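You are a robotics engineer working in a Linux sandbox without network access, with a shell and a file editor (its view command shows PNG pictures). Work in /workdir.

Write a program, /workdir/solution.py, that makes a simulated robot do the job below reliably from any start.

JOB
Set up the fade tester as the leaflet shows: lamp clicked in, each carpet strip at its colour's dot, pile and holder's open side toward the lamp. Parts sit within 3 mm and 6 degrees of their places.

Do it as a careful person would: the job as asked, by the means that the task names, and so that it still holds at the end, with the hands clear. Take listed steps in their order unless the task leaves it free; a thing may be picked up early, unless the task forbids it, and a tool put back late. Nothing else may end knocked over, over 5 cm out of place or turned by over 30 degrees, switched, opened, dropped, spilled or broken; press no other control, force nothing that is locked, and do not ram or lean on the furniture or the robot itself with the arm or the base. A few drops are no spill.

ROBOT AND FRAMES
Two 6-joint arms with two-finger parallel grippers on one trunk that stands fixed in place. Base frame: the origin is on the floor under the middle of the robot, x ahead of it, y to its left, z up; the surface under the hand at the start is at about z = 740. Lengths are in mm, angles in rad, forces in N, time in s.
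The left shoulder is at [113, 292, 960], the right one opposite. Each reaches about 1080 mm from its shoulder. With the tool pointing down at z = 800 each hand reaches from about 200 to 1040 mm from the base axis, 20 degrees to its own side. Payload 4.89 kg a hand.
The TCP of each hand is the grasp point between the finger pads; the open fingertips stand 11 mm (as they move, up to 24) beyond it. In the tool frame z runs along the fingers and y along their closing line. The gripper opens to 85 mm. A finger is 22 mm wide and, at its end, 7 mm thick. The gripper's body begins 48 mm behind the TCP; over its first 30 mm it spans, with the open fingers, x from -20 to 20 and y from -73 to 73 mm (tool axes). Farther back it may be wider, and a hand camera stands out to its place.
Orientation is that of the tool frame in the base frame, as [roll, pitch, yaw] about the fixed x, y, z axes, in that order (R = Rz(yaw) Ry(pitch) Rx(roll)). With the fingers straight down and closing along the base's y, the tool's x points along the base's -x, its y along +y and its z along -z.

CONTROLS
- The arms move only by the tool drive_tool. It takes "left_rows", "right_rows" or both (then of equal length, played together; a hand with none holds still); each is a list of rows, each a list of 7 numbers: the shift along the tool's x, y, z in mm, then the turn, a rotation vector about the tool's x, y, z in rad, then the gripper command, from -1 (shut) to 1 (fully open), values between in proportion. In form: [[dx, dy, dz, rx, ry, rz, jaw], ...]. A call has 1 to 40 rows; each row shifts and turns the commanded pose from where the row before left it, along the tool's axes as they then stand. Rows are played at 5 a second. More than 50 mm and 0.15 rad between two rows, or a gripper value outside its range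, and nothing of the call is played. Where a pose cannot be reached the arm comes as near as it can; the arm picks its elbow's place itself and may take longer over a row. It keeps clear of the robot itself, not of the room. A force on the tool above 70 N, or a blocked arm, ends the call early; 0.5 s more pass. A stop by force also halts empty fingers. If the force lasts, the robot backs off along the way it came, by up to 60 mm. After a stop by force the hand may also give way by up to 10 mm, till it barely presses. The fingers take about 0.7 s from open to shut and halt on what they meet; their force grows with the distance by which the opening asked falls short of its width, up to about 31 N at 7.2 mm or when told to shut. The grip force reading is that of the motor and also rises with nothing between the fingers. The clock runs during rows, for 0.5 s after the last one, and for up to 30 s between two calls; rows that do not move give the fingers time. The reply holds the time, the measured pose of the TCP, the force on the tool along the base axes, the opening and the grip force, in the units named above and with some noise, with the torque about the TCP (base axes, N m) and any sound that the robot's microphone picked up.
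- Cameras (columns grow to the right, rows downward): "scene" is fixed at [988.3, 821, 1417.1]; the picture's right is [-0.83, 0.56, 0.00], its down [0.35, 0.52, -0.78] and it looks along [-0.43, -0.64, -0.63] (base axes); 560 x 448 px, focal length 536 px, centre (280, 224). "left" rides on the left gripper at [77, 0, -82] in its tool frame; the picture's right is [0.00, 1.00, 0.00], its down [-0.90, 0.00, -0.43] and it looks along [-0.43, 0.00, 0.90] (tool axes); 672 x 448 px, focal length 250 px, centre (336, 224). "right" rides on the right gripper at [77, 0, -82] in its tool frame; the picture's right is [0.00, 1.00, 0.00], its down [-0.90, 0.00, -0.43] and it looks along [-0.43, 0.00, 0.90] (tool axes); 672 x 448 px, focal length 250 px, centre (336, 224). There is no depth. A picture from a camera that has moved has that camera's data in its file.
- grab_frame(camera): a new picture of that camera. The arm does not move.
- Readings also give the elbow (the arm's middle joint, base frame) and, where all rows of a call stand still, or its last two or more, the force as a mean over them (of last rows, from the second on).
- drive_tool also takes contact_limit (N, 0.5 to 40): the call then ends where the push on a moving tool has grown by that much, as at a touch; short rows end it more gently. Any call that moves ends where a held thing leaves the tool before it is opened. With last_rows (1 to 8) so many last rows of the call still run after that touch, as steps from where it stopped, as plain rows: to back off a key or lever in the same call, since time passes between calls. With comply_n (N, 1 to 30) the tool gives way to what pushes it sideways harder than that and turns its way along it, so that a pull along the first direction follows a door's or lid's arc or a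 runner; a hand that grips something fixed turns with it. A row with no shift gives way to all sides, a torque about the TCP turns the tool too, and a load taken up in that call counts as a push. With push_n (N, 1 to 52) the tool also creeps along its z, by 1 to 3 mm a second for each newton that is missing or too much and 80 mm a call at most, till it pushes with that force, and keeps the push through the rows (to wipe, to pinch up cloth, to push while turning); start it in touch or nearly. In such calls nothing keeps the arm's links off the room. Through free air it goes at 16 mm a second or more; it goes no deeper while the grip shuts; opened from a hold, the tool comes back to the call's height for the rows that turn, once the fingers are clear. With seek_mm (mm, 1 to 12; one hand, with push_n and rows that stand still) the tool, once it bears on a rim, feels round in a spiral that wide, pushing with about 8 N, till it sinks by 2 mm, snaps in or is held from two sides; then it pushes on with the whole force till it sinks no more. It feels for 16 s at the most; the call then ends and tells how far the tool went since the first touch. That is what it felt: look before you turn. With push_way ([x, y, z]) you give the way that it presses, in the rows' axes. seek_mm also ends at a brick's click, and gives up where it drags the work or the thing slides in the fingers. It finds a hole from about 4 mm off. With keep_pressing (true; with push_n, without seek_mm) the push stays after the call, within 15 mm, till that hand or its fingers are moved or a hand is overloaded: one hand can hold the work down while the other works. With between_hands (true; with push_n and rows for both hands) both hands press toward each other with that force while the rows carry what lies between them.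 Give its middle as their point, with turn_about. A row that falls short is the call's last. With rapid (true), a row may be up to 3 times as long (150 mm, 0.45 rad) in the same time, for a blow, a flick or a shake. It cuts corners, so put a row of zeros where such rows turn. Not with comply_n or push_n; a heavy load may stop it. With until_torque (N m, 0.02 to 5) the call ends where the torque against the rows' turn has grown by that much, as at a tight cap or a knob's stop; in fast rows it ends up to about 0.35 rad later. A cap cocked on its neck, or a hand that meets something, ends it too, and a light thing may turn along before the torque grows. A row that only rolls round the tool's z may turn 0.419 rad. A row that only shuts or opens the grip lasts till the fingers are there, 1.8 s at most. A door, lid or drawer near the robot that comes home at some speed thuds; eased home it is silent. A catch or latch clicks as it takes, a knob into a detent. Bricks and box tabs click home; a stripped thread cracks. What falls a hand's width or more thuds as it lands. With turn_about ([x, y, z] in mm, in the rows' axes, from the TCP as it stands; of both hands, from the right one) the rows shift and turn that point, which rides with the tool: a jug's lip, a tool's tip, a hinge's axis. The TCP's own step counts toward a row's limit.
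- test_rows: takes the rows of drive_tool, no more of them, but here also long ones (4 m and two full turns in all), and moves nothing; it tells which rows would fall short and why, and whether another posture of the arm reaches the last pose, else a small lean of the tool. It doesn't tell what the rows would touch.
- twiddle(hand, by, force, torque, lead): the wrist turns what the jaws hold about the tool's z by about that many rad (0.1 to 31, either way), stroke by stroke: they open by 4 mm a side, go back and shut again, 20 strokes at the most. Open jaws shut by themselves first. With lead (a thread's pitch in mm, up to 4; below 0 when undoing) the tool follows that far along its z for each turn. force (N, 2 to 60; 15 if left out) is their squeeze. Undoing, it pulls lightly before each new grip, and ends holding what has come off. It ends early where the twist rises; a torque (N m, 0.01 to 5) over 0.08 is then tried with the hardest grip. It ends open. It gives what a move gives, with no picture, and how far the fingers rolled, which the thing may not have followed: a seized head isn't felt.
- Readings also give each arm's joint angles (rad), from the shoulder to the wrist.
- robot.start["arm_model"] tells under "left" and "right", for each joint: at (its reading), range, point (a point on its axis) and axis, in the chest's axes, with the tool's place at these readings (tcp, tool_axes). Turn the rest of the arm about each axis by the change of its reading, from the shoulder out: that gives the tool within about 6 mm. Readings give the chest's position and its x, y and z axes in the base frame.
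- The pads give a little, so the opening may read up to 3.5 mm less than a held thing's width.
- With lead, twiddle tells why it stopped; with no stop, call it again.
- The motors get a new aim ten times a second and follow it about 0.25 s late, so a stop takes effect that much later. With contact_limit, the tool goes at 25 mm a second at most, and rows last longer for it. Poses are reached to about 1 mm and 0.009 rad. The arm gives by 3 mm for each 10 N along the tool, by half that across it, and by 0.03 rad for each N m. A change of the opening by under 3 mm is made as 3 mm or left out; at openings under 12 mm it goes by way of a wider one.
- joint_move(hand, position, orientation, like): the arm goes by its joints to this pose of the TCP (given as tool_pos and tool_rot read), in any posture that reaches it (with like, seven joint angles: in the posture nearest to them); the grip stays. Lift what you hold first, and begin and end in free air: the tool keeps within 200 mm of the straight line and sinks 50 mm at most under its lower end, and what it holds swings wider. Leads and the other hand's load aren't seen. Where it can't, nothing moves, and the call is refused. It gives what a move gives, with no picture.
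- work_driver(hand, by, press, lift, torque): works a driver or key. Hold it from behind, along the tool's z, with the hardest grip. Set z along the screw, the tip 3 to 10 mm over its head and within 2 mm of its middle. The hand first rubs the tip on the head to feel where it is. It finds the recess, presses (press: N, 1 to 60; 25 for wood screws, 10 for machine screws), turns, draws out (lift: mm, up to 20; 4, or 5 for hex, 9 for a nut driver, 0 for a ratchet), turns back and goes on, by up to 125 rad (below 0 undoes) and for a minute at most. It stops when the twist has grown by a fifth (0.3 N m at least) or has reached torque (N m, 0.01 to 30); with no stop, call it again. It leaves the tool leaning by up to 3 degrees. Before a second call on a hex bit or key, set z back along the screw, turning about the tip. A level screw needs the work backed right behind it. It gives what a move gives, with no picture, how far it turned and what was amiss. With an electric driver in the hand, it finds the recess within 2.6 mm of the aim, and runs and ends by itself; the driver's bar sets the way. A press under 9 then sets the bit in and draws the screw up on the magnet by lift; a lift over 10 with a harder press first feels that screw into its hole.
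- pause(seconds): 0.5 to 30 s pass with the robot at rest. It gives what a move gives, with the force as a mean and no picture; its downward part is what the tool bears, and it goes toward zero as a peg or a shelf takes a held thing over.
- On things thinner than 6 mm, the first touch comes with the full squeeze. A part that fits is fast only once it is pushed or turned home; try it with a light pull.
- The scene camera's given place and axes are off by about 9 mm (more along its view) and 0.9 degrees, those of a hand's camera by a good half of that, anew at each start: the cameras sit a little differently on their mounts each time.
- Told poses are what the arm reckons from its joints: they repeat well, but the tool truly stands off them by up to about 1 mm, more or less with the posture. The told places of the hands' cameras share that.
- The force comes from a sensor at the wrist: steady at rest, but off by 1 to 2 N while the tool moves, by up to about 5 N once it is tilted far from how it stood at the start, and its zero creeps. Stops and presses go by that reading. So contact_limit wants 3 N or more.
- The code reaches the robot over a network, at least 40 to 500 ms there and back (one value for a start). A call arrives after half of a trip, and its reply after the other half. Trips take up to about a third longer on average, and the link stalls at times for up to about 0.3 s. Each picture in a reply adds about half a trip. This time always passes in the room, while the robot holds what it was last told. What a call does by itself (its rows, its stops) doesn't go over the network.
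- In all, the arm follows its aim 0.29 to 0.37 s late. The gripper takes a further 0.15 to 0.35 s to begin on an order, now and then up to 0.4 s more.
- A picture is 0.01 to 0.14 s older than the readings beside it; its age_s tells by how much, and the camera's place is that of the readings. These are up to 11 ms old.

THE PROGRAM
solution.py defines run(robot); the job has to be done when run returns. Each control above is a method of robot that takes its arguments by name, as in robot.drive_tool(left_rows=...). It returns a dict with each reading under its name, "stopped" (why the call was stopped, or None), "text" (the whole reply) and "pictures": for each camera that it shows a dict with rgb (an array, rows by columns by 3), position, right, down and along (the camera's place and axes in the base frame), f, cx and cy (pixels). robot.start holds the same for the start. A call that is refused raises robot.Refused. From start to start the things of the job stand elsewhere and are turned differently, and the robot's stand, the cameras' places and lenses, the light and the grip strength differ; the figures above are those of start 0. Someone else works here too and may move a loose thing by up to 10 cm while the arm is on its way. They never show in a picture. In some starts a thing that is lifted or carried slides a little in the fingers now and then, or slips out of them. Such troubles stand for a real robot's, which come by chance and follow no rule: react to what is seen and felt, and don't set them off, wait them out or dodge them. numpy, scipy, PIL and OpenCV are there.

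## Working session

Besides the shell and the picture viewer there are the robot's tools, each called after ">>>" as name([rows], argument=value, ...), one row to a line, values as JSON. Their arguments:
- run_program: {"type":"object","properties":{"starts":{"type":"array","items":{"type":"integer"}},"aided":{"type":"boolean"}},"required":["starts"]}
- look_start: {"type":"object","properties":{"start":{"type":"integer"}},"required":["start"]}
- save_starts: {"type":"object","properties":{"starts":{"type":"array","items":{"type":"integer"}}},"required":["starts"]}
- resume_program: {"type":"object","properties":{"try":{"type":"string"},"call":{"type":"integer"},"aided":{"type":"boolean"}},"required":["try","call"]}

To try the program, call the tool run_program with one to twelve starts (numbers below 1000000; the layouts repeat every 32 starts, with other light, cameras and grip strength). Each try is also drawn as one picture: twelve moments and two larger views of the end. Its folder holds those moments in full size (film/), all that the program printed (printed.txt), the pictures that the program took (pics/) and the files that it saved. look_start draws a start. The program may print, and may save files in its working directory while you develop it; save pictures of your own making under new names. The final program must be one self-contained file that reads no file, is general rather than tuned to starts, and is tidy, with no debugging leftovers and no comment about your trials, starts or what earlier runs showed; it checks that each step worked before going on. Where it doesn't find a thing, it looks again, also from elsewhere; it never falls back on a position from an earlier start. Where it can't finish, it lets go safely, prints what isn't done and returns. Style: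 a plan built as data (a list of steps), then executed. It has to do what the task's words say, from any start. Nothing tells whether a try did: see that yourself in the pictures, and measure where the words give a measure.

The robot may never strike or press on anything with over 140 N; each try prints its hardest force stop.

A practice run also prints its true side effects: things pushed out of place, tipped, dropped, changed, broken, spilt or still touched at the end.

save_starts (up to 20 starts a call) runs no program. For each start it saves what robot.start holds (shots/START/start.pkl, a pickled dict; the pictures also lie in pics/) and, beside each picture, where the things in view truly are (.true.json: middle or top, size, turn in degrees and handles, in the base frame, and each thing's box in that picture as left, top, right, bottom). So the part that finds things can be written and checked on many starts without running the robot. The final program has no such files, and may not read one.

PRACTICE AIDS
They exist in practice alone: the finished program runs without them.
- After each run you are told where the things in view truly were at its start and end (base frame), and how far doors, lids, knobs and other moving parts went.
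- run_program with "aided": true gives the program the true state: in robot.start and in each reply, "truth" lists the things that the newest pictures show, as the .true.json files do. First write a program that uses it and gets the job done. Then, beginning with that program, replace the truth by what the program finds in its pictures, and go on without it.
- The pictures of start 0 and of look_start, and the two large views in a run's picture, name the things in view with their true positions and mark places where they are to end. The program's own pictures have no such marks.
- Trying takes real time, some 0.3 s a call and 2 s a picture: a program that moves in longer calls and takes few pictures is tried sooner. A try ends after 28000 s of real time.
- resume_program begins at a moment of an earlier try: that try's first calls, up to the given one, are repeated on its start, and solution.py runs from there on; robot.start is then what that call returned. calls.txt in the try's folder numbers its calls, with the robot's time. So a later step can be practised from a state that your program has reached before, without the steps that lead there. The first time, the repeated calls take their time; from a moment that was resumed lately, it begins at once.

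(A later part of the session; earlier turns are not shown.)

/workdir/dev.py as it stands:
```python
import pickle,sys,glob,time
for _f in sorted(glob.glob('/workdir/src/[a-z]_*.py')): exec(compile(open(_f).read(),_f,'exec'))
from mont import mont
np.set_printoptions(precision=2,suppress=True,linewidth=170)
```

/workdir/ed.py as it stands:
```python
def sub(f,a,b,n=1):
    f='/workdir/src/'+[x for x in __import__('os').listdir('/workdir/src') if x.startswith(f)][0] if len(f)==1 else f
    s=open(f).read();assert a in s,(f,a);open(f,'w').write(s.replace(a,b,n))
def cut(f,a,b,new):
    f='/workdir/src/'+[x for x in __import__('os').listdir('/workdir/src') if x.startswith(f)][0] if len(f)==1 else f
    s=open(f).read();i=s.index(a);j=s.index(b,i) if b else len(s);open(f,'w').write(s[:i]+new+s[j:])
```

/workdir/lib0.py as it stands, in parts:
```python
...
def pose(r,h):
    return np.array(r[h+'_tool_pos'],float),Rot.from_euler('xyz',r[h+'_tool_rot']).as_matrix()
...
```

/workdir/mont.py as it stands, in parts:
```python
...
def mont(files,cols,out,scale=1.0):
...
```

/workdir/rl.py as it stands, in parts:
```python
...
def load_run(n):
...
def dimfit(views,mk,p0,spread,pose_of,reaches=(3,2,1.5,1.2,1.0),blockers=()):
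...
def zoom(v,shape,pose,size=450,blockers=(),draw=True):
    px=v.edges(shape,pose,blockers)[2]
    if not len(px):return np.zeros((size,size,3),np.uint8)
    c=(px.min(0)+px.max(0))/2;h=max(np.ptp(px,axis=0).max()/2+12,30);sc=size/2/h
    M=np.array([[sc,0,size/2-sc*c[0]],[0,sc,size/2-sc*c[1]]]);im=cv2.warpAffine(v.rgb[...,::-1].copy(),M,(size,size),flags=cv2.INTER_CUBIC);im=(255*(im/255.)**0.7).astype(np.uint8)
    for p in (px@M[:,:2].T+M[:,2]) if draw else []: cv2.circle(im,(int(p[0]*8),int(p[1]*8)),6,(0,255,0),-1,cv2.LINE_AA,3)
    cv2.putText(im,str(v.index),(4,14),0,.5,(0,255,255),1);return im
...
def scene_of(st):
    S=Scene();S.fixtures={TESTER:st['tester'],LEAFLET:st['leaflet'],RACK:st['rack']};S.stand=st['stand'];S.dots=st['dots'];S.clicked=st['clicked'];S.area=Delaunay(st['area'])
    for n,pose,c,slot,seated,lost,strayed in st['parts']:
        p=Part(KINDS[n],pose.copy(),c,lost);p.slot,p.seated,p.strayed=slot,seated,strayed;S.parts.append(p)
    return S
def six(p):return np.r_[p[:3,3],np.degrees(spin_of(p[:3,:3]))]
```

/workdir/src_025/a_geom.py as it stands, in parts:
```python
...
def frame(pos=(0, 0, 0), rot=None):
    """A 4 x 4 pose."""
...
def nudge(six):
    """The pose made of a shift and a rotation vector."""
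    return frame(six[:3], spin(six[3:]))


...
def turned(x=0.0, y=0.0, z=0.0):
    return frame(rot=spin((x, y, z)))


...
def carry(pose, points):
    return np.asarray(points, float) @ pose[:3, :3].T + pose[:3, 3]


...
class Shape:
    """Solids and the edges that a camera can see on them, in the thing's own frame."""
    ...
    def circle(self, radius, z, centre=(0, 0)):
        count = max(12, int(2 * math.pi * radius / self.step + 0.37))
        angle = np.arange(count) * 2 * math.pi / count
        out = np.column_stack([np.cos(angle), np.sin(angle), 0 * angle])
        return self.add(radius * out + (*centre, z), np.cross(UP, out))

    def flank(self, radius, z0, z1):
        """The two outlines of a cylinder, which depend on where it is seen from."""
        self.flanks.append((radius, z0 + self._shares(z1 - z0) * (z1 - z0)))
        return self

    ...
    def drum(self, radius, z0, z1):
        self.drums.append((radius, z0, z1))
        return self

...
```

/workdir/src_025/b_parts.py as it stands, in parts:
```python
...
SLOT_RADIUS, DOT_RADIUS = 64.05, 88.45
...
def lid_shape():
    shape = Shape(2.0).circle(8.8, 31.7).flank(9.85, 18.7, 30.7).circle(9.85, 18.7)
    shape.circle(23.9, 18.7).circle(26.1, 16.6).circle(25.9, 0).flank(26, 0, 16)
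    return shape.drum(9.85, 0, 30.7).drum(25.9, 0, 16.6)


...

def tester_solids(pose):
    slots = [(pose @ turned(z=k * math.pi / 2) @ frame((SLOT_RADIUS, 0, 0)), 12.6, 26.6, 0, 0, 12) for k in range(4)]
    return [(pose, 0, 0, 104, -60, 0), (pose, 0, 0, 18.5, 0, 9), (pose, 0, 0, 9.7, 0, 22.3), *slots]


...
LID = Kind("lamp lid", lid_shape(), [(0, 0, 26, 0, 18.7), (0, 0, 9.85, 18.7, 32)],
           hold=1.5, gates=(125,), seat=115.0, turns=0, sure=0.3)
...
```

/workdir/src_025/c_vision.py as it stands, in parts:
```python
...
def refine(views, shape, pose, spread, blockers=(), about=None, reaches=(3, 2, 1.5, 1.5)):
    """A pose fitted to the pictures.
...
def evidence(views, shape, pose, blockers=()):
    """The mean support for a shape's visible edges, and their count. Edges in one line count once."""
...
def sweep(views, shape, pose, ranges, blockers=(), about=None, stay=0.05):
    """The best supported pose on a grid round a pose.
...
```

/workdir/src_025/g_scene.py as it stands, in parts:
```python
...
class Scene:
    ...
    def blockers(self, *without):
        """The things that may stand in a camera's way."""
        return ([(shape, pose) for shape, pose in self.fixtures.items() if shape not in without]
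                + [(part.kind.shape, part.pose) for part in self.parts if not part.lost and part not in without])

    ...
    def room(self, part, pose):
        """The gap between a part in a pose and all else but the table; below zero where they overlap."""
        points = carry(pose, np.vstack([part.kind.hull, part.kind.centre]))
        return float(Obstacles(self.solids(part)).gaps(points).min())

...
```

```bash
cd /workdir && cat src/e_arm.py src/f_room.py
```

```text
# ---------------------------------------------------------------- the arms

class Trouble(Exception):
    """A step went wrong; it may be tried again."""


class Surprise(Trouble):
    """A step went wrong through no fault of the chosen grip."""


class Blocked(Trouble):
    """An arm has no free way to where it should go."""


class Stuck(Exception):
    """The job cannot be finished."""


def pointing_down(position, yaw, lean=0.0):
    """A tool pose with its camera toward yaw, leaning by lean toward the camera's side."""
    out = heading(yaw)
    return frame(position, np.column_stack([out, cross(-UP, out), -UP]) @ spin((0, -lean, 0)))


def way_out(tool):
    """The steepest way up along which the open fingers leave what is between them."""
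    return unit(UP - tool[2, 1] * tool[:3, 1])


class Arm:
    """One arm: where it can reach, and the calls that move it.

    shunned lists the tool poses at which the work has failed, for both arms.
    """

    def __init__(self, robot, hand, on_reply, shunned):
        self.robot, self.hand, self.on_reply, self.shunned = robot, hand, on_reply, shunned
        model = robot.start["arm_model"][hand]
        points, axes = np.array(model["point"]), np.array(model["axis"])
        self.base = points[0] + robot.start["chest position"]
        self.offset = (points[5] - points[0]) @ axes[1]
        self.upper, self.fore = (np.linalg.norm(cross(points[b] - points[a], axes[1]))
                                 for a, b in ((1, 3), (3, 4)))
        self.wrist = abs((points[6] - points[5]) @ axes[5])
        self.tool_length = abs((model["tcp"] - points[5]) @ axes[6])
        self.roll_limit = model["range"][6][1] - 0.06
        self.bias, self.drift, self.eyes = np.zeros(3), np.zeros(3), []
        self.held, self.grip, self.grasp = None, None, None
        self.busy = False
        self.read(robot.start)
        self.aim = self.pose.copy()
        self.jaw = 1.0

    def read(self, reply):
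        turn = Rotation.from_euler("xyz", reply[self.hand + "_tool_rot"]).as_matrix()
        self.pose = frame(self.bias + self.drift + reply[self.hand + "_tool_pos"], turn)
        self.gap = reply[self.hand + "_finger_gap"]
        self.force = np.array(reply[self.hand + "_contact_force"])
        if self.held:
            self.held.pose = self.pose @ self.grip

    def correct(self, shift):
        """Shift the arm's reckoning so that it agrees with the other arm's."""
        self.bias = self.bias + shift
        self.pose, self.aim = shifted(self.pose, shift), shifted(self.aim, shift)

    def agree(self, eye):
        """Shift the tool's reckoning so that it agrees with the told place of its camera."""
        self.eyes.append(carry(inverse(self.pose), eye + self.drift))
        shift = eye - carry(self.pose, np.mean(self.eyes, 0))
        self.drift = self.drift + shift
        self.pose, self.aim = shifted(self.pose, shift), shifted(self.aim, shift)
        if self.held:
            self.held.pose = self.pose @ self.grip

    def _wrist(self, position, along):
        """The wrist's middle, the normal of the arm's plane and the tool's x at no roll."""
        middle = position - self.tool_length * along
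        away = middle - self.base
        share = self.offset / max(math.hypot(away[0], away[1]), abs(self.offset) + 1e-3)
        normal = heading(math.atan2(away[1], away[0]) - math.asin(share) + math.pi / 2)
        return middle, normal, unit(cross(normal, along))

    def roll(self, pose):
        zero = self._wrist(pose[:3, 3], pose[:3, 2])[2]
        return math.atan2(cross(zero, pose[:3, 0]) @ pose[:3, 2], zero @ pose[:3, 0])

    def posture(self, pose):
        """The elbow's bend and the arm as balls (x, y, z, radius) for a tool pose; None if out of reach."""
        middle, normal, zero = self._wrist(pose[:3, 3], pose[:3, 2])
        knuckle = middle + self.wrist * zero
        end = knuckle - self.offset * normal
        out = cross(normal, UP)
        ahead, above = (end - self.base) @ out, end[2] - self.base[2]
        cosine = (ahead ** 2 + above ** 2 - self.upper ** 2 - self.fore ** 2) / (2 * self.upper * self.fore)
        if not math.cos(2.76) < cosine < math.cos(0.22) or ahead < 60:
            return None
        if abs(self.roll(pose)) > self.roll_limit or abs(normal @ pose[:3, 2]) > 0.8:
            return None
        bend = math.acos(cosine)
        lift = math.atan2(ahead, above) - math.atan2(self.fore * math.sin(bend), self.upper + self.fore * cosine)
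        elbow = self.base + self.upper * (math.sin(lift) * out + math.cos(lift) * UP)
        wrist = [middle - 15 * pose[:3, 2], middle + 50 * zero, knuckle + 15 * zero, (knuckle + end) / 2]
        forearm = [end + share * (elbow - end) for share in (0, 0.15, 0.3, 0.45, 0.6, 0.8, 1)]
        radii = (50, 44, 50, 44, 60, 48, 48, 48, 50, 56, 70, 70)
        return bend, np.column_stack([[*wrist, *forearm, elbow + self.offset * normal], radii])

    def within_reach(self, pose, bend=0.4):
        """The pose, drawn toward the arm's base till the elbow has a bend, and rolled off the wrist's stop."""
        for _ in range(30):
            roll = self.roll(pose)
            pose = pose @ turned(z=np.clip(roll, 0.01 - self.roll_limit, self.roll_limit - 0.01) - roll)
            posture = self.posture(pose)
            if (posture and posture[0] > bend) or apart(pose, frame(self.base)) < 500:
                break
            pose = shifted(pose, 20 * unit((self.base - pose[:3, 3]) * (1, 1, 0)))
        return pose

    @contextlib.contextmanager
    def trying(self, tool):
        """Note a tool pose at which the work fails, so that the next choice is another."""
        try:
            yield
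        except Trouble as trouble:
            if not isinstance(trouble, Surprise):
                self.shunned.append((self, tool))
            raise

    def between(self, start, end, shares):
        """Poses on the straight way between two, rolling the way that the wrist allows."""
        first, last = self.roll(start), self.roll(end)
        poses = []
        for share in shares:
            position = start[:3, 3] + share * (end[:3, 3] - start[:3, 3])
            along = unit(start[:3, 2] + share * (end[:3, 2] - start[:3, 2]))
            x = spin(along * (first + share * (last - first))) @ self._wrist(position, along)[2]
            poses.append(frame(position, np.column_stack([x, cross(along, x), along])))
        return poses

    def line(self, start, end, step=40.0, ease=True):
        """The poses of the rows from one pose to another."""
        count = max(1, math.ceil(np.linalg.norm(end[:3, 3] - start[:3, 3]) / step - 1e-6))
        while True:
            shares = np.arange(1, count + 1) / count
            if ease:
                shares = shares - 0.6 * np.sin(2 * math.pi * shares) / (2 * math.pi)
            poses = self.between(start, end, shares)
            pairs = list(zip([start] + poses, poses))
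            shift = max(np.linalg.norm(b[:3, 3] - a[:3, 3]) for a, b in pairs)
            turn = max(np.linalg.norm(spin_of(a[:3, :3].T @ b[:3, :3])) for a, b in pairs)
            excess = max(shift / (step + 1e-3), turn / 0.145)
            if excess <= 1 or count > 400:
                return poses
            count = max(count + 1, int(count * min(excess, 40)))

    def play(self, poses, **options):
        """Drive through poses, one a row. Gives why the arm stopped early, or None."""
        for start in range(0, len(poses), 40):
            some = poses[start:start + 40]
            steps = [inverse(a) @ b for a, b in zip([self.aim] + some, some)]
            rows = [[*map(float, step[:3, 3]), *map(float, spin_of(step[:3, :3])), self.jaw] for step in steps]
            reply = self.robot.drive_tool(**{self.hand + "_rows": rows}, **options)
            self.on_reply(reply)
            stopped = reply["stopped"]
            self.aim = (self.pose if stopped else some[-1]).copy()
            if self.held and ("left the tool" in (stopped or "") or self.gap < self.grasp.width - 8):
                part, self.held = self.held, None
                part.lose()
                raise Surprise(f"the {part.name} slipped out of the fingers")
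            if stopped:
                return stopped
        return None

    def move(self, *waypoints, step=45.0):
        """Go through free air by straight lines."""
        poses = []
        for start, end in zip((self.aim, *waypoints), waypoints):
            poses += self.line(start, end, step)
        stopped = self.play(poses + poses[-1:])
        if stopped:
            raise Trouble(stopped)
        error = inverse(self.aim) @ self.pose
        error = np.concatenate([error[:3, 3], spin_of(error[:3, :3])])
        self.aim = self.aim @ nudge(error * (0.3 if np.linalg.norm(error[:3]) < 1.5 else 1.0))
        if np.linalg.norm(error[:3]) > 10:
            raise Trouble(f"the {self.hand} arm fell short")

    def settle(self, goal, point):
        """Go to a near pose, and correct until a point of the tool frame is truly over its place."""
        self.move(goal, step=15)
        for enough in (0.55, 0.8, 0.8):
            miss = (carry(goal, point) - carry(self.pose, point)) * (1, 1, 0)
            if np.linalg.norm(miss) < enough:
                break
            self.play([shifted(self.aim, 0.7 * miss)] * 2)

    def feel(self, way, limit, step=2.0):
        """Move by way until something pushes back with limit newtons. True at such a touch."""
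        start = self.aim.copy()
        stopped = self.play(self.line(start, shifted(start, way), step, ease=False), contact_limit=limit)
        if stopped and "as was asked" not in stopped:
            raise Trouble(stopped)
        if stopped:
            way = unit(np.asarray(way, float))
            self.aim = shifted(start, way * ((self.pose[:3, 3] - start[:3, 3]) @ way))
        elif np.linalg.norm(self.aim[:3, 3] - self.pose[:3, 3]) > 5 + 0.6 * limit:
            self.aim = self.pose.copy()
            raise Trouble(f"the {self.hand} arm fell short")
        return bool(stopped)

    def open_to(self, gap):
        """Set the opening that the next rows ask for."""
        self.jaw = float(np.clip(gap / 42.7 - 1, -1, 1))

    def fingers(self, gap):
        self.open_to(gap)
        self.play([self.aim] * 4)

    def let_go(self):
        """Open the fingers a little wider than their last hold, and draw back."""
        self.held = None
        self.fingers(max(self.gap + 4, min(self.grasp.opening, self.grasp.width + 14)))
        self.busy = False
        self.move(self.within_reach(shifted(self.aim, 45 * way_out(self.aim)), 0.22), step=15)


# ---------------------------------------------------------------- keeping clear, choosing grips

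@functools.lru_cache(maxsize=64)
def hand_balls(gap):
    """The gripper and its fittings as balls (x, y, z, radius) in the tool frame."""
    tip, half = fingertip(gap), gap / 2
    balls = [(0, 0, -102, 39), (0, 0, -135, 42), (0, 0, -180, 44), (0, 0, -78, 30),
             (83, 0, -94, 31), (52, 0, -118, 24), (-48, 0, -172, 10)]
    for side in (-1, 1):
        balls += [(x, side * (half + 3.5), tip - back, 4) for x in (-7, 0, 7) for back in (4, 12, 20, 28)]
        balls += [(x, side * (half + out), tip - 1, 1) for x in (-10, 10) for out in (1, 6)]
        balls += [(x, side * (half + 9), tip - 39, 9) for x in (-5, 5)]
        balls += [(x, side * (half + 19), tip - 55, 13) for x in (-4, 4)]
        balls += [(x, side * (half + 2), tip - 54, 10) for x in (-10, 10)]
        balls += [(0, side * (half / 4 + 50), -75, 13), (0, side * (0.6 * half + 36), tip / 2 - 65, 12)]
        balls += [(0, side * 22, -70, 21), (0, side * 38, -84, 14)]
        balls += [(-47, side * 9, z, 18) for z in (-95, -119)]
    return np.array(balls, float)


class Obstacles:
    """The table, some solids, each with its pose before it, and the other arm as balls."""

    def __init__(self, solids, balls=()):
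        self.back = np.array([inverse(solid[0]) for solid in solids])
        self.sizes = np.array([solid[1:] for solid in solids], float)
        self.balls = balls

    def gaps(self, points):
        """How far points are from the nearest solid; below zero inside one."""
        local = points @ self.back[:, :3, :3].transpose(0, 2, 1) + self.back[:, None, :3, 3]
        over = np.abs(local[..., :2]) - self.sizes[:, None, :2]
        level = np.linalg.norm(np.maximum(over, 0), axis=2) + np.minimum(over.max(2), 0) - self.sizes[:, 2:3]
        height = np.maximum(self.sizes[:, 3:4] - local[..., 2], local[..., 2] - self.sizes[:, 4:5])
        outside = np.hypot(np.maximum(level, 0), np.maximum(height, 0))
        return (outside + np.minimum(np.maximum(level, height), 0)).min(0)

    def clearance(self, arm, pose, balls):
        """The least room round an arm at a pose; far below zero where it cannot reach."""
        posture = arm.posture(pose)
        if posture is None:
            return -1e3
        points = np.vstack([carry(pose, balls[:, :3]), posture[1][:, :3]])
        radii = np.concatenate([balls[:, 3], posture[1][:, 3]])
        room = (np.minimum(self.gaps(points), points[:, 2] - TABLE + 2) - radii).min()
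        if len(self.balls):
            others = np.linalg.norm(points[:, None] - self.balls[:, :3], axis=2) - self.balls[:, 3]
            room = min(room, (others.min(1) - radii).min() - 15)
        return float(room)


def route(arm, obstacles, balls, goal, middle, floor, margin):
    """Waypoints from the arm's aim to goal that keep a margin: up, across and down. None if none do.

    The way across keeps over floor where the arm reaches so high, and near middle if it must bend.
    """
    start = arm.aim
    ends = [obstacles.clearance(arm, pose, balls) for pose in (start, goal)]
    need = [min(margin, room - 1.5) for room in ends]
    if ends[1] < -5:
        return None

    def free(a, b, first, last):
        length = np.linalg.norm(b[:3, 3] - a[:3, 3]) + 110 * abs(arm.roll(b) - arm.roll(a))
        length += 200 * np.linalg.norm(b[:3, 2] - a[:3, 2])
        shares = np.linspace(0, 1, int(length // 18) + 3)[1:]
        wanted = np.minimum(margin, np.minimum(first + 0.1 * length * shares, last + 0.1 * length * (1 - shares)))
        poses = arm.between(a, b, shares)
        return all(obstacles.clearance(arm, poses[i], balls) >= wanted[i]
                   for i in np.argsort(np.abs(shares - 0.5)))

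    def slanting(start, step):
        """The roomiest pose a step higher that is still within reach."""
        def merit(end):
            bend = (arm.posture(end) or [0])[0]
            rooms = [obstacles.clearance(arm, pose, balls) for pose in arm.between(start, end, (0.33, 0.67, 1))]
            return min(*rooms, margin) + 0.1 * min(rooms[-1], 30) + 20 * min(bend, 0.4)
        return max((shifted(start, step * (UP + share * heading(angle)))
                    for share in (0.3, 0.8, 1.5) for angle in yaws(360, 30)), key=merit)

    def climbs(pose, room):
        """Ways up from a pose, as (length, waypoints, room at the top); they slant where room or reach ends."""
        found = [(0, [pose], room)]
        for step in (25, 25, 30, 35, 40, 45, 60):
            length, way, before = found[-1]
            higher = shifted(way[-1], step * UP)
            if obstacles.clearance(arm, higher, balls) < (before if before >= 0 else -100):
                higher = slanting(way[-1], step)
            here, aside = obstacles.clearance(arm, higher, balls), apart(higher, pose)
            if here < min(room, 2.0) and (room >= 0 or aside):
                break
            length += step + apart(higher, way[-1])
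            found.append((length, [*way, higher] if aside else [higher], min(margin, here - 1.5)))
        best = max(entry[2] for entry in found)
        found = [entry for entry in found if entry[2] >= min(best, margin / 2 - 1)]
        return [entry for entry in found if entry[1][-1][2, 3] >= floor] or found[::-1]

    starts, goals = climbs(start, need[0]), climbs(goal, need[1])
    pairs = sorted(itertools.product(starts, goals), key=lambda pair: pair[0][0] + pair[1][0])
    for (_, up, first), (_, down, last) in pairs:
        if free(up[-1], down[-1], first, last):
            return [*up, *down[::-1], goal]
    half = arm.between(start, goal, [0.5])[0]
    roll = arm.roll(half)
    for height in (0, 70, 150):
        for place in [half[:3, 3] - 120 * unit((half[:3, 3] - arm.base) * (1, 1, 0))] + \
                     [middle + 170 * heading(k * math.pi / 4) for k in range(8)]:
            position = np.array([*place[:2], max(start[2, 3], goal[2, 3], 940) + height])
            via = pointing_down(position, 0)
            via = via @ turned(z=roll - arm.roll(via))
            if obstacles.clearance(arm, via, balls) < margin:
                continue
            up = next((up for _, up, first in starts if free(up[-1], via, first, margin)), None)
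            down = next((down for _, down, last in goals if free(via, down[-1], margin, last)), None)
            if up and down:
                return [*up, via, *down[::-1], goal]
    return None


class Grasp(namedtuple("Grasp", "cost tool twist width opening plain")):
    """A way to hold a part.

    tool: the tool's pose in the part's frame; twist: how the closing fingers turn the part, where
    they come at it askew; plain: from above and little leant, so good for putting it in its seat.
    """

    @property
    def balls(self):
        return hand_balls(self.opening)

    def approach(self, pose):
        """The tool's pose round a part, before the fingers close."""
        return pose @ self.twist @ self.tool

    def fitted(self, kind, pose):
        """This grasp of a part in a pose, drawn back to keep the fingertips off the floor.

        None if the tool lies too flat, or the fingers would no longer reach round the part.
        """
        tool = pose @ self.tool
        if tool[2, 2] > -0.42 or abs(tool[2, 1]) > 0.6:
            return None
        tips = carry(tool, [(x, y, fingertip(self.width)) for x, y in rectangle(11, self.opening / 2 + 7)])
        short = max(kind.lowest(pose), TABLE) + 1.5 - tips[:, 2].min()
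        if short <= 0:
            return self
        tool = inverse(pose) @ shifted(tool, short * way_out(tool))
        axis = carry(inverse(tool), np.linspace(0, kind.height, 100)[:, None] * UP)
        bite = np.max(fingertip(self.width) - axis[np.abs(axis[:, 0]) < 11, 2], initial=-9)
        return self._replace(tool=tool) if short < 14 and bite > (4 if kind.round else -2) else None


def pinch_point(kind, from_top, hold, yaw, lean):
    """Where the fingers pinch a part, in a frame that has the end they come from at the top."""
    if kind is LID:
        hold = hold - 11 * abs(math.sin(lean)) if from_top else 9
    elif kind is LAMP and not from_top:
        hold += 10
    aside = 15 * heading(yaw) * math.copysign(1, lean) * (kind is HOLDER and abs(math.sin(yaw)) > 0.5)
    return (kind.height - hold) * UP + aside


@functools.lru_cache
def grasps(kind):
    """The ways to hold a part squarely by one of its ends, the plainest first."""
    found = []
    ends = [(np.eye(4), kind.hold, 0)] + [(kind.flip(x=1), kind.hold, 4)] * (not kind.reversible)
    if kind.height > 60:
        ends += [(end, hold + 22, cost + 5) for end, hold, cost in ends]
    for (end, hold, end_cost), degrees in itertools.product(ends, [*range(-90, 91, 10), -55, -45, 45, 55]):
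        from_top, lean = end[2, 2] > 0, math.radians(degrees)
        half_x, half_y, radius = kind.solids[-1 if from_top or kind is LAMP else 0][:3]
        closings = [(0, 2 * (half_y + radius), 0)] + [(math.pi, 2 * half_y, 3)] * (kind.turns == 1)
        closings += [(yaw, 2 * half_x, 4) for yaw in (math.pi / 2, -math.pi / 2) if not kind.round]
        for yaw, width, closing_cost in closings:
            pinch = pinch_point(kind, from_top, hold, yaw, lean)
            tool = end @ pointing_down(pinch, yaw, lean) @ frame((0, 0, 9 - fingertip(width)))
            plain = end_cost == 0 and abs(degrees) <= (60 if kind is LAMP else 40)
            cost = end_cost + closing_cost + abs(degrees) / 5 + 0.5 * (degrees < 0)
            found += [Grasp(cost + extra, tool, np.eye(4), width, round(width + margin), plain)
                      for margin, extra in ((20, 0), (11, 3))]
    return sorted(found, key=lambda grasp: grasp.cost)


def crowding(room):
    return sum(weight * max(0.0, gap - room) for gap, weight in ((-0.5, 10), (1, 6), (3, 2), (12, 0.35), (40, 0.03)))


def tool_cost(arm, obstacles, tool, balls, rises, least=-3.0):
    """How awkward it is to go down to a tool pose; infinite where there is less room than least."""
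    if tool[2, 2] > -0.3:
        return math.inf
    room, out = 1e3, way_out(tool)
    for rise in rises:
        room = min(room, obstacles.clearance(arm, shifted(tool, rise * out), balls))
        if room < least:
            return math.inf
    stretch = max(0.0, 0.6 - arm.posture(tool)[0])
    failures = 0
    for hand, each in arm.shunned:
        away, alike = np.linalg.norm(each[:3, 3] - tool[:3, 3]), np.abs(np.diag(each[:3, :3].T @ tool[:3, :3])).sum()
        failures += 2 * (hand is arm and away < 40)
        if away < 15 and alike > 2.92:
            failures += 6 + 2 * (hand is arm and each[:3, 0] @ tool[:3, 0] > 0)
    return crowding(room) + failures + 0.3 * abs(arm.roll(tool)) + 6 * stretch + 10 * abs(tool[2, 1])


def cheapest(options):
    """Of entries that begin with a cost, the one with the least, or None if none is finite."""
    return min((entry for entry in options if entry[0] < math.inf), key=lambda entry: entry[0], default=None)


def evolve(weigh, size):
    """Search size numbers from -1 to 1 for those that weigh least.

    weigh gives an entry that begins with a cost. The best entries with a finite one are returned.
    """
    random = np.random.default_rng(size)
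    best, tries = [], random.uniform(-1, 1, (600, size))
    for spread in (0.3, 0.3, 0.2, 0.2, 0.1, 0.1, 0.05, 0):
        found = best + [(weigh(numbers), numbers) for numbers in tries]
        best = sorted((each for each in found if each[0][0] < math.inf), key=lambda each: each[0][0])[:10]
        tries = [np.clip(numbers + spread * random.normal(size=size) * (random.random(size) < 0.5), -1, 1)
                 for _, numbers in best for _ in range(10)]
    return [entry for entry, _ in best]


def makeshift_grasps(arm, obstacles, part):
    """Grasps anywhere on a part, and a little askew, for a spot that is too tight or too far for others."""
    kind, pose, own = part.kind, part.pose, Obstacles(part.solids)
    up = pose[2, :3]

    def part_room(at):
        return min(1.0, obstacles.gaps(carry(at, kind.hull)).min())

    def own_room(tool, gap, rises=(0,)):
        balls = hand_balls(gap)
        points = np.vstack([carry(shifted(tool, rise * way_out(tool)), balls[:, :3]) for rise in rises])
        return (own.gaps(points) - np.tile(balls[:, 3], len(rises))).min()

    def weigh(solid, axis, numbers):
        *where, side, lean, roll, swing, margin, depth = numbers
        halves = np.array([solid[0], solid[1], (solid[4] - solid[3]) / 2])
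        across = heading(math.pi * side) if solid[2] else np.eye(3)[axis] * math.copysign(1, side)
        width, depth = 2 * (halves[axis] + solid[2]), 8 + 4 * depth
        pinch = where * np.maximum(halves - 4, 0) * (np.arange(3) != axis) + (solid[3] + halves[2]) * UP
        if abs(across @ up) > 0.8 or (kind is HOLDER and axis == 0 and abs(pinch[1]) < 14 < pinch[2]):
            return math.inf, None
        down = unit((across @ up) * across - up)
        along = spin(1.25 * lean * across) @ down
        tool = frame(pinch + (depth - fingertip(width)) * along, np.column_stack([cross(across, along), across, along]))
        askew = 0.45 * (swing * down + roll * cross(across, down))
        cost = 8 + 4 * abs(lean) + 8 * abs(swing) + 16 * abs(roll) + max(0.0, 9 - depth)
        twist = frame(pinch, spin(askew)) @ frame(-pinch)
        grasp = Grasp(cost, tool, twist, width, round(width + 20 + 12 * margin), plain=False)
        near = grasp.approach(pose)
        cost += tool_cost(arm, obstacles, near, np.vstack([grasp.balls, hand_balls(width)]), (0, 20, 45), -60)
        if cost == math.inf:
            return cost, None
        squeeze = min(own_room(near, grasp.opening, (0, 12, 25)) - 2, own_room(pose @ tool, width + 12) + 1)
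        cost += 4 * max(0.0, part_room(pose) - part_room(pose @ grasp.twist))
        return cost + crowding(squeeze) - crowding(6), grasp if squeeze > -1 else None

    found = []
    for solid in kind.solids[kind is LAMP:]:
        for axis in [0] if solid[2] else range(2 if kind.height > 50 else 3):
            found += evolve(functools.partial(weigh, solid, axis), 9)[:4]
    return [grasp for _, grasp in found if grasp]
```

View /workdir/view/ov.png

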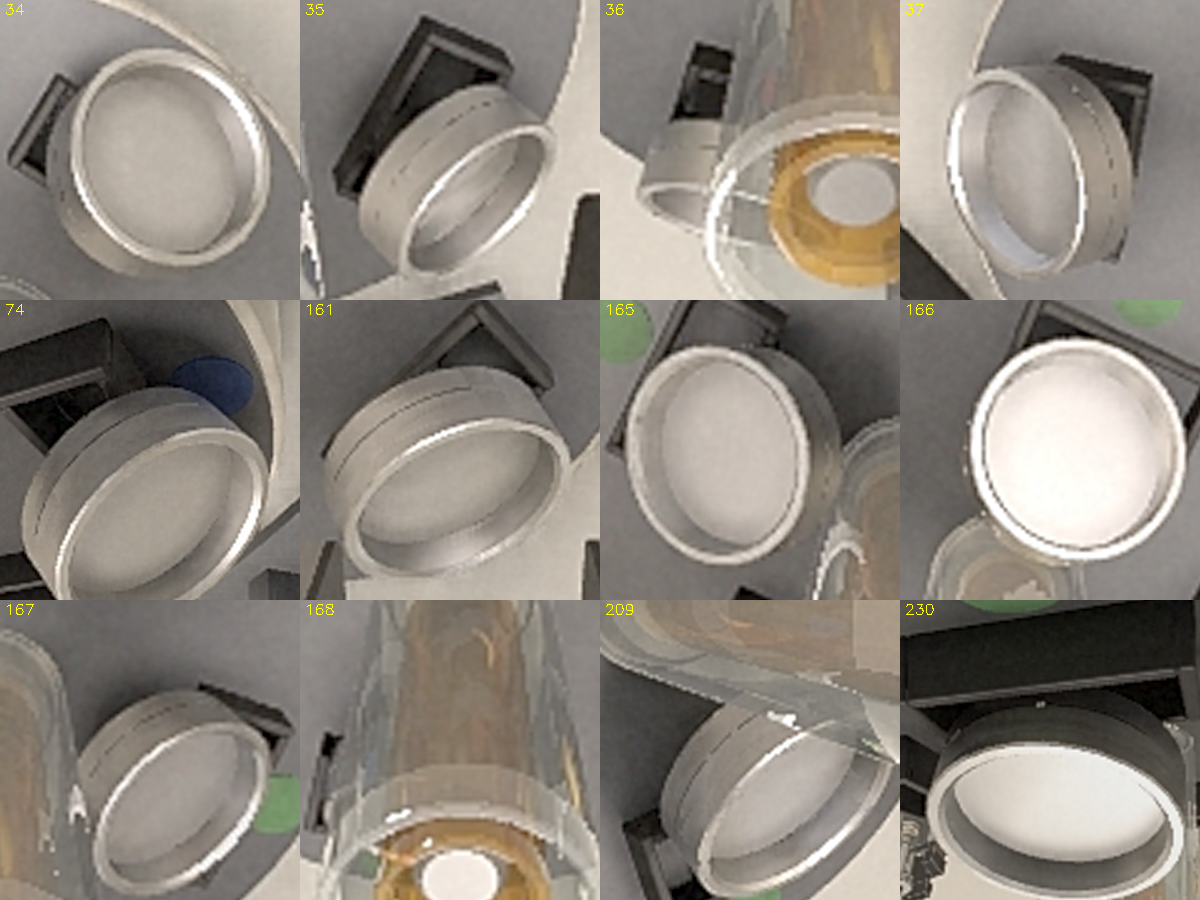

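```bash
cd /workdir && grep -n -i "lid\|trouble\|At the" runs/025_start39/log.txt | head -80; cat > t54.py <<'E'
from rl import *
D,R,view=load_run('25/39')
def mk(p):
    shape = Shape(2.0).circle(8.8, 31.7).flank(9.85, 18.7, 30.7).circle(9.85, 18.7)
    shape.circle(23.9, 18.7).circle(26.1, 16.6).circle(p['ro'], 0).circle(p['ri'],0).flank(26, 0, 16)
    return shape.drum(9.85, 0, 30.7).drum(25.9, 0, 16.6)
for idx,last in (((34,35,36,37,74,161),161),((165,166,167,168,209,230),229)):
    V=[view(i) for i in idx]
    for j in range(last,last-8,-1):
        S=scene_of(R[j]['state']);lid=[p for p in S.parts if p.kind is LID][0]
        print(j,R[j]['by'],lid.lost,six(lid.pose).round(1),lid.pose[2,:3].round(2))
E
python3 t54.py
```

```text
26:  68.6       lamp lid  [788.28 -65.19 755.85] up [-0.  0.  1.] yaw 0  ev 0.47 3301
98: 213.8 fit the lamp lid
99: 213.8 take right lamp lid grasp(w20 c0.0 tilt0)
105: 229.1    LOST lamp lid [ 723.95 -109.75  859.04] by play
106: 229.1 TROUBLE in put the lamp lid slipped out of the fingers
107: 229.1 TROUBLE in fit the lamp lid slipped out of the fingers
115: 253.2       lamp lid  [762.17 -71.87 754.99] up [-0. -0.  1.] yaw -0  ev 0.47 1064
116: 253.2 fit the lamp lid
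117: 253.2 take right lamp lid grasp(w20 c0.0 tilt0)
125: 277.6    LOST lamp lid [ 605.15 -191.69  995.8 ] by play
126: 277.6 TROUBLE in put the lamp lid slipped out of the fingers
127: 277.6 TROUBLE in fit the lamp lid slipped out of the fingers
135: 300.9       lamp lid LOST [ 605.15 -191.69  995.8 ] up [-0.  0.  1.] yaw -179  ev 0.00 0
142: 329.9       lamp lid LOST [ 605.15 -191.69  995.8 ] up [-0.  0.  1.] yaw -179  ev 0.00 0
149: 361.4       lamp lid LOST [ 605.15 -191.69  995.8 ] up [-0.  0.  1.] yaw -179  ev 0.00 0
156: 393.3       lamp lid LOST [ 605.15 -191.69  995.8 ] up [-0.  0.  1.] yaw -179  ev -0.01 443
163: 425.3       lamp lid LOST [ 605.15 -191.69  995.8 ] up [-0.  0.  1.] yaw -179  ev 0.00 0
170: 459.4       lamp lid LOST [ 605.15 -191.69  995.8 ] up [-0.  0.  1.] yaw -179  ev 0.00 0
177: 492.6       lamp lid LOST [ 605.15 -191.69  995.8 ] up [-0.  0.  1.] yaw -179  ev 0.00 0
184: 519.4       lamp lid LOST [ 605.15 -191.69  995.8 ] up [-0.  0.  1.] yaw -179  ev 0.00 0
191: 550.6       lamp lid LOST [ 605.15 -191.69  995.8 ] up [-0.  0.  1.] yaw -179  ev 0.00 0
198: 575.3       lamp lid  [ 654.82 -146.02  802.68] up [-0.    0.04 -1.  ] yaw 0  ev 0.17 453
199: 575.3 fit the lamp lid
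200: 575.3 take right lamp lid grasp(w52 c12.0 tilt140)
204: 608.9    LOST lamp lid [ 654.82 -146.02  802.68] by sight_loose
205: 608.9 TROUBLE in take the lamp lid is not as it was
206: 608.9 TROUBLE in fit the lamp lid is not as it was
214: 626.3       lamp lid LOST [ 654.82 -146.02  802.68] up [-0.03 -0.02 -1.  ] yaw 113  ev 0.30 544
221: 656.9       lamp lid LOST [ 654.82 -146.02  802.68] up [-0.03 -0.02 -1.  ] yaw 113  ev 0.29 545
228: 686.6       lamp lid LOST [ 654.82 -146.02  802.68] up [-0.03 -0.02 -1.  ] yaw 113  ev 0.29 544
235: 717.1       lamp lid LOST [ 654.82 -146.02  802.68] up [-0.03 -0.02 -1.  ] yaw 113  ev 0.41 424
242: 748.2       lamp lid LOST [ 654.82 -146.02  802.68] up [-0.03 -0.02 -1.  ] yaw 113  ev 0.29 544
249: 780.1       lamp lid LOST [ 654.82 -146.02  802.68] up [-0.03 -0.02 -1.  ] yaw 113  ev 0.23 317
256: 816.2       lamp lid LOST [ 654.82 -146.02  802.68] up [-0.03 -0.02 -1.  ] yaw 113  ev 0.08 79
263: 850.6       lamp lid LOST [ 654.82 -146.02  802.68] up [-0.03 -0.02 -1.  ] yaw 113  ev 0.13 330
270: 881.2       lamp lid LOST [ 654.82 -146.02  802.68] up [-0.03 -0.02 -1.  ] yaw 113  ev 0.10 169
277: 913.0       lamp lid LOST [ 654.82 -146.02  802.68] up [-0.03 -0.02 -1.  ] yaw 113  ev 0.12 175
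284: 939.4       lamp lid  [ 654.41 -146.28  800.42] up [ 0. -0. -1.] yaw 0  ev 0.15 453
285: 939.4 fit the lamp lid
286: 939.4 take right lamp lid grasp(w52 c12.0 tilt140)
290: 981.1    LOST lamp lid [ 654.41 -146.28  800.42] by sight_loose
291: 981.1 TROUBLE in take the lamp lid is not as it was
292: 981.1 TROUBLE in fit the lamp lid is not as it was
300: 998.6       lamp lid LOST [ 654.41 -146.28  800.42] up [ 0.  0. -1.] yaw 113  ev 0.29 543
307:1030.3       lamp lid LOST [ 654.41 -146.28  800.42] up [ 0.  0. -1.] yaw 113  ev 0.28 544
314:1063.5       lamp lid LOST [ 654.41 -146.28  800.42] up [ 0.  0. -1.] yaw 113  ev 0.37 441
321:1094.7       lamp lid LOST [ 654.41 -146.28  800.42] up [ 0.  0. -1.] yaw 113  ev 0.29 544
328:1126.5       lamp lid LOST [ 654.41 -146.28  800.42] up [ 0.  0. -1.] yaw 113  ev 0.24 316
335:1163.5       lamp lid LOST [ 654.41 -146.28  800.42] up [ 0.  0. -1.] yaw 113  ev 0.10 77
342:1199.8       lamp lid LOST [ 654.41 -146.28  800.42] up [ 0.  0. -1.] yaw 113  ev 0.14 329
349:1229.5       lamp lid LOST [ 654.41 -146.28  800.42] up [ 0.  0. -1.] yaw 113  ev 0.05 179
356:1263.3       lamp lid LOST [ 654.41 -146.28  800.42] up [ 0.  0. -1.] yaw 113  ev 0.14 169
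363:1288.0       lamp lid  [ 654.51 -145.86  802.8 ] up [-0.03  0.02 -1.  ] yaw -0  ev 0.16 455
364:1288.0 fit the lamp lid
365:1288.0 take right lamp lid grasp(w52 c12.0 tilt140)
369:1321.4 TROUBLE in take the lamp lid is not as it was
370:1321.4 TROUBLE in fit the lamp lid is not as it was
371:1321.4 fit the lamp lid
372:1321.4 take right lamp lid grasp(w20 c0.0 tilt0)
391:1351.8    LOST lamp lid [ 603.08 -194.23  914.62] by put
392:1351.8 TROUBLE in put the lamp lid did not stay in its place
393:1351.8 TROUBLE in fit the lamp lid did not stay in its place
401:1370.7       lamp lid LOST [ 603.08 -194.23  914.62] up [0. 0. 1.] yaw -180  ev 0.01 1038
408:1404.3       lamp lid LOST [ 603.08 -194.23  914.62] up [0. 0. 1.] yaw -180  ev 0.02 1034
415:1438.1       lamp lid LOST [ 603.08 -194.23  914.62] up [0. 0. 1.] yaw -180  ev 0.05 750
422:1472.0       lamp lid LOST [ 603.08 -194.23  914.62] up [0. 0. 1.] yaw -180  ev -0.07 49
429:1505.8       lamp lid LOST [ 603.08 -194.23  914.62] up [0. 0. 1.] yaw -180  ev -0.01 9
436:1543.6       lamp lid LOST [ 603.08 -194.23  914.62] up [0. 0. 1.] yaw -180  ev 0.00 0
443:1577.5       lamp lid LOST [ 603.08 -194.23  914.62] up [0. 0. 1.] yaw -180  ev 0.05 771
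450:1612.1       lamp lid LOST [ 603.08 -194.23  914.62] up [0. 0. 1.] yaw -180  ev -0.02 82
457:1643.7       lamp lid LOST [ 603.08 -194.23  914.62] up [0. 0. 1.] yaw -180  ev -0.10 14
464:1676.1       lamp lid LOST [ 603.08 -194.23  914.62] up [0. 0. 1.] yaw -180  ev 0.01 92
471:1703.7       lamp lid  [ 565.02 -170.31  805.15] up [ 0.76 -0.16 -0.64] yaw -109  ev 0.23 465
472:1703.7 fit the lamp lid
473:1703.7 take right lamp lid grasp(w52 c10.0 tilt150)
477:1737.5    LOST lamp lid [ 565.02 -170.31  805.15] by sight_loose
478:1737.5 TROUBLE in take the lamp lid is not as it was
479:1737.5 TROUBLE in fit the lamp lid is not as it was
487:1754.5       lamp lid LOST [ 565.02 -170.31  805.15] up [ 0.55  0.55 -0.64] yaw -34  ev 0.27 464
494:1783.8       lamp lid LOST [ 565.02 -170.31  805.15] up [ 0.55  0.55 -0.64] yaw -34  ev 0.24 512
161 take False [ 653.6 -142.   786.6   -2.8   -1.9 -177.6] [0.03 0.02 1.  ]
160 take False [ 655.  -145.5  818.8  -99.5 -148.9    3.1] [-0.01 -0.04 -1.  ]
159 look_about True [ 654.4 -146.3  816.4  100.   149.7    0. ] [ 0.  0. -1.]
158 look_about True [ 654.4 -146.3  816.4  100.   149.7    0. ] [ 0.  0. -1.]
157 look_about True [ 654.4 -146.3  816.4  100.   149.7    0. ] [ 0.  0. -1.]
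156 look_about True [ 654.4 -146.3  816.4  100.   149.7    0. ] [ 0.  0. -1.]
155 look_about True [ 654.4 -146.3  816.4  100.   149.7    0. ] [ 0.  0. -1.]
154 look_about True [ 654.4 -146.3  816.4  100.   149.7    0. ] [ 0.  0. -1.]
229 look_about True [ 565.3 -158.   815.3  120.7  -51.6   23.1] [ 0.55  0.55 -0.64]
228 look_about True [ 565.3 -158.   815.3  120.7  -51.6   23.1] [ 0.55  0.55 -0.64]
227 look_about True [ 565.3 -158.   815.3  120.7  -51.6   23.1] [ 0.55  0.55 -0.64]
226 look_about True [ 565.3 -158.   815.3  120.7  -51.6   23.1] [ 0.55  0.55 -0.64]
225 look_about True [ 565.3 -158.   815.3  120.7  -51.6   23.1] [ 0.55  0.55 -0.64]
224 look_about True [ 565.3 -158.   815.3  120.7  -51.6   23.1] [ 0.55  0.55 -0.64]
223 look_about True [ 565.3 -158.   815.3  120.7  -51.6   23.1] [ 0.55  0.55 -0.64]
222 look_about True [ 565.3 -158.   815.3  120.7  -51.6   23.1] [ 0.55  0.55 -0.64]
```

```bash
cd /workdir && cat > t54.py <<'E'
from rl import *
D,R,view=load_run('25/39')
def mk(p):
    shape = Shape(2.0).circle(8.8, 31.7).flank(9.85, 18.7, 30.7).circle(9.85, 18.7)
    shape.circle(23.9, 18.7).circle(26.1, 16.6).circle(p['ro'], 0).circle(p['ri'],0).flank(26, 0, 16)
    return shape.drum(9.85, 0, 30.7).drum(25.9, 0, 16.6)
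sh=mk(dict(ro=25.9,ri=22.7));ims=[]
for idx,c in (((34,35,37,74,161),(654.8,-146,802)),((165,166,167,209),(566,-170,802))):
    V=[view(i) for i in idx];S=scene_of(R[idx[0]]['state']);lid=[p for p in S.parts if p.kind is LID][0];B=S.blockers(lid)
    best=[]
    for tilt in (0,15,30,45):
        for az in range(0,360,30 if tilt else 360):
            p=frame(c)@turned(z=math.radians(az))@turned(y=math.radians(180-tilt))@frame(-LID.centre)
            p=sweep(V,sh,p,{0:(10,1.5),1:(10,1.5),2:(9,1.5)},B,frame(c),stay=0)
            p=refine(V,sh,p,(4,4,4,.1,.1,.1),B,frame(carry(p,LID.centre)),(5,3,2,1.5,1.5))
            best.append((evidence(V,sh,p,B)[0],p))
    e,p=max(best,key=lambda x:x[0]);print('ev new %.2f old %.2f'%(e,evidence(V,LID.shape,p,B)[0]),carry(p,LID.centre).round(1),p[:3,2].round(2),[round(evidence([v],sh,p,B)[0],2) for v in V],[round(evidence([v],LID.shape,p,B)[0],2) for v in V], 'room',S.room(lid,p))
    r=dimfit(V,mk,dict(ro=25.9,ri=22.7,x=0,y=0,z=0,a=0,b=0),dict(a=.03,b=.03),lambda q:p@nudge([q['x'],q['y'],q['z'],q['a'],q['b'],0]),blockers=B);print(r)
    ims+=[zoom(v,sh,p,300,B) for v in V[:4]]
mont(ims,4,'view/ov.png')
E
python3 t54.py
```

```text
ev new 0.40 old 0.40 [ 651.6 -149.8  803.6] [-0.43 -0.41 -0.8 ] [0.46, 0.39, 0.34, 0.38, 0.38] [0.48, 0.33, 0.35, 0.38, 0.35] room -5.898247158395634
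{'ro': 25.894, 'ri': 22.617, 'x': 0.002, 'y': -0.057, 'z': 0.027, 'a': -0.004, 'b': 0.003}
ev new 0.44 old 0.49 [ 567.6 -167.   801.9] [ 0.33 -0.33 -0.88] [0.44, 0.45, 0.42, 0.38] [0.48, 0.5, 0.46, 0.4] room -5.526910011579616
{'ro': 25.96, 'ri': 23.854, 'x': -0.132, 'y': -0.012, 'z': -0.506, 'a': -0.007, 'b': 0.015}
```

View /workdir/view/ov.png

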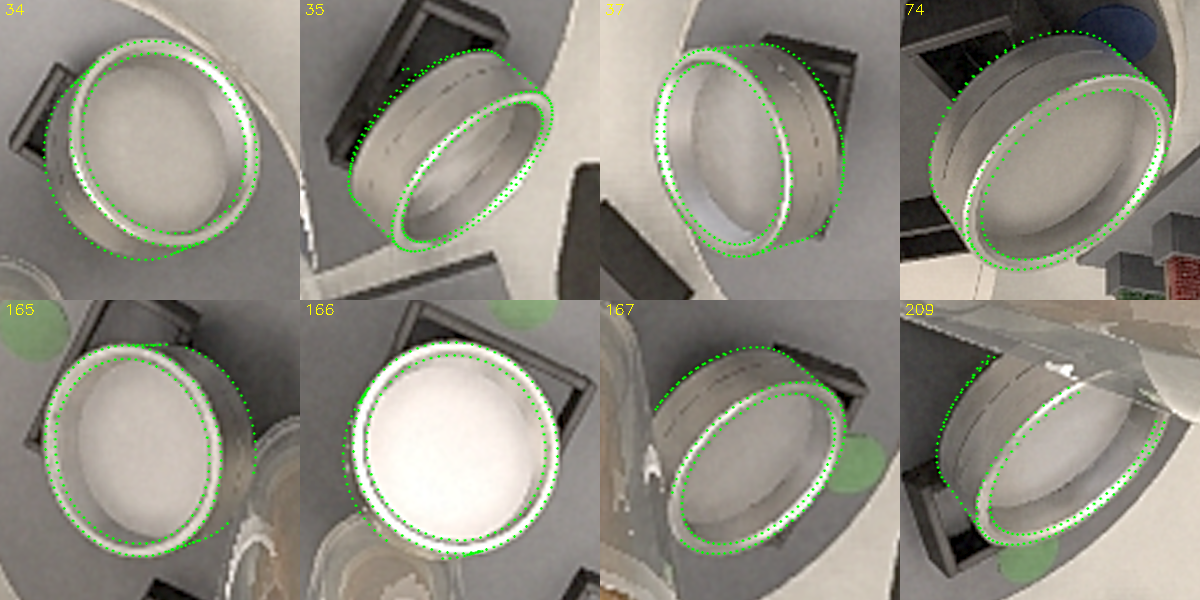

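```bash
cd /workdir && cat > /tmp/e.py <<'E'
import sys;sys.path.insert(0,'/workdir')
from ed import *
sub('b','''def tester_solids(pose):
    slots = [(pose @ turned(z=k * math.pi / 2) @ frame((SLOT_RADIUS, 0, 0)), 12.6, 26.6, 0, 0, 12) for k in range(4)]
''','''def tester_solids(pose):
    """Of a slot only the upper half counts, since a fallen part may dip into it."""
    slots = [(pose @ turned(z=k * math.pi / 2) @ frame((SLOT_RADIUS, 0, 0)), 12.6, 26.6, 0, 6, 12) for k in range(4)]
''')
E
python3 /tmp/e.py; time python3 t32.py 25/39:34:38:165:169
cat > /tmp/e.py <<'E'
import sys;sys.path.insert(0,'/workdir')
from ed import *
sub('b','.circle(25.9, 0).flank(26, 0, 16)','.circle(25.9, 0).circle(22.7, 0).flank(26, 0, 16)')
E
python3 /tmp/e.py; time python3 t32.py 25/39:34:38:165:169
```

```text
25/39 34 lamp lid LOST [ 605.15 -191.69  995.8 ] up [-0.  0.  1.] ev 0.00 0 masked 0.00 err -1.0 cpu 13
25/39 38 lamp lid LOST [ 605.15 -191.69  995.8 ] up [-0.  0.  1.] ev 0.00 0 masked 0.00 err -1.0 cpu 15
25/39 165 lamp lid  [ 567.42 -166.66  802.17] up [ 0.42  0.18 -0.89] ev 0.50 394 masked 0.36 err -1.0 cpu 15
25/39 169 lamp lid LOST [ 603.08 -194.23  914.62] up [0. 0. 1.] ev 0.02 1034 masked 0.01 err -1.0 cpu 17
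25/39 34 lamp lid LOST [ 605.15 -191.69  995.8 ] up [-0.  0.  1.] ev 0.00 0 masked 0.00 err -1.0 cpu 15
25/39 38 lamp lid LOST [ 605.15 -191.69  995.8 ] up [-0.  0.  1.] ev 0.00 0 masked 0.00 err -1.0 cpu 17
25/39 165 lamp lid LOST [ 603.08 -194.23  914.62] up [0. 0. 1.] ev 0.01 1038 masked -0.01 err -1.0 cpu 14
25/39 169 lamp lid LOST [ 603.08 -194.23  914.62] up [0. 0. 1.] ev 0.02 1034 masked 0.01 err -1.0 cpu 17
real	1m1.805s
user	1m1.174s
sys	0m1.086s

real	1m2.563s
user	1m2.026s
sys	0m0.984s
```

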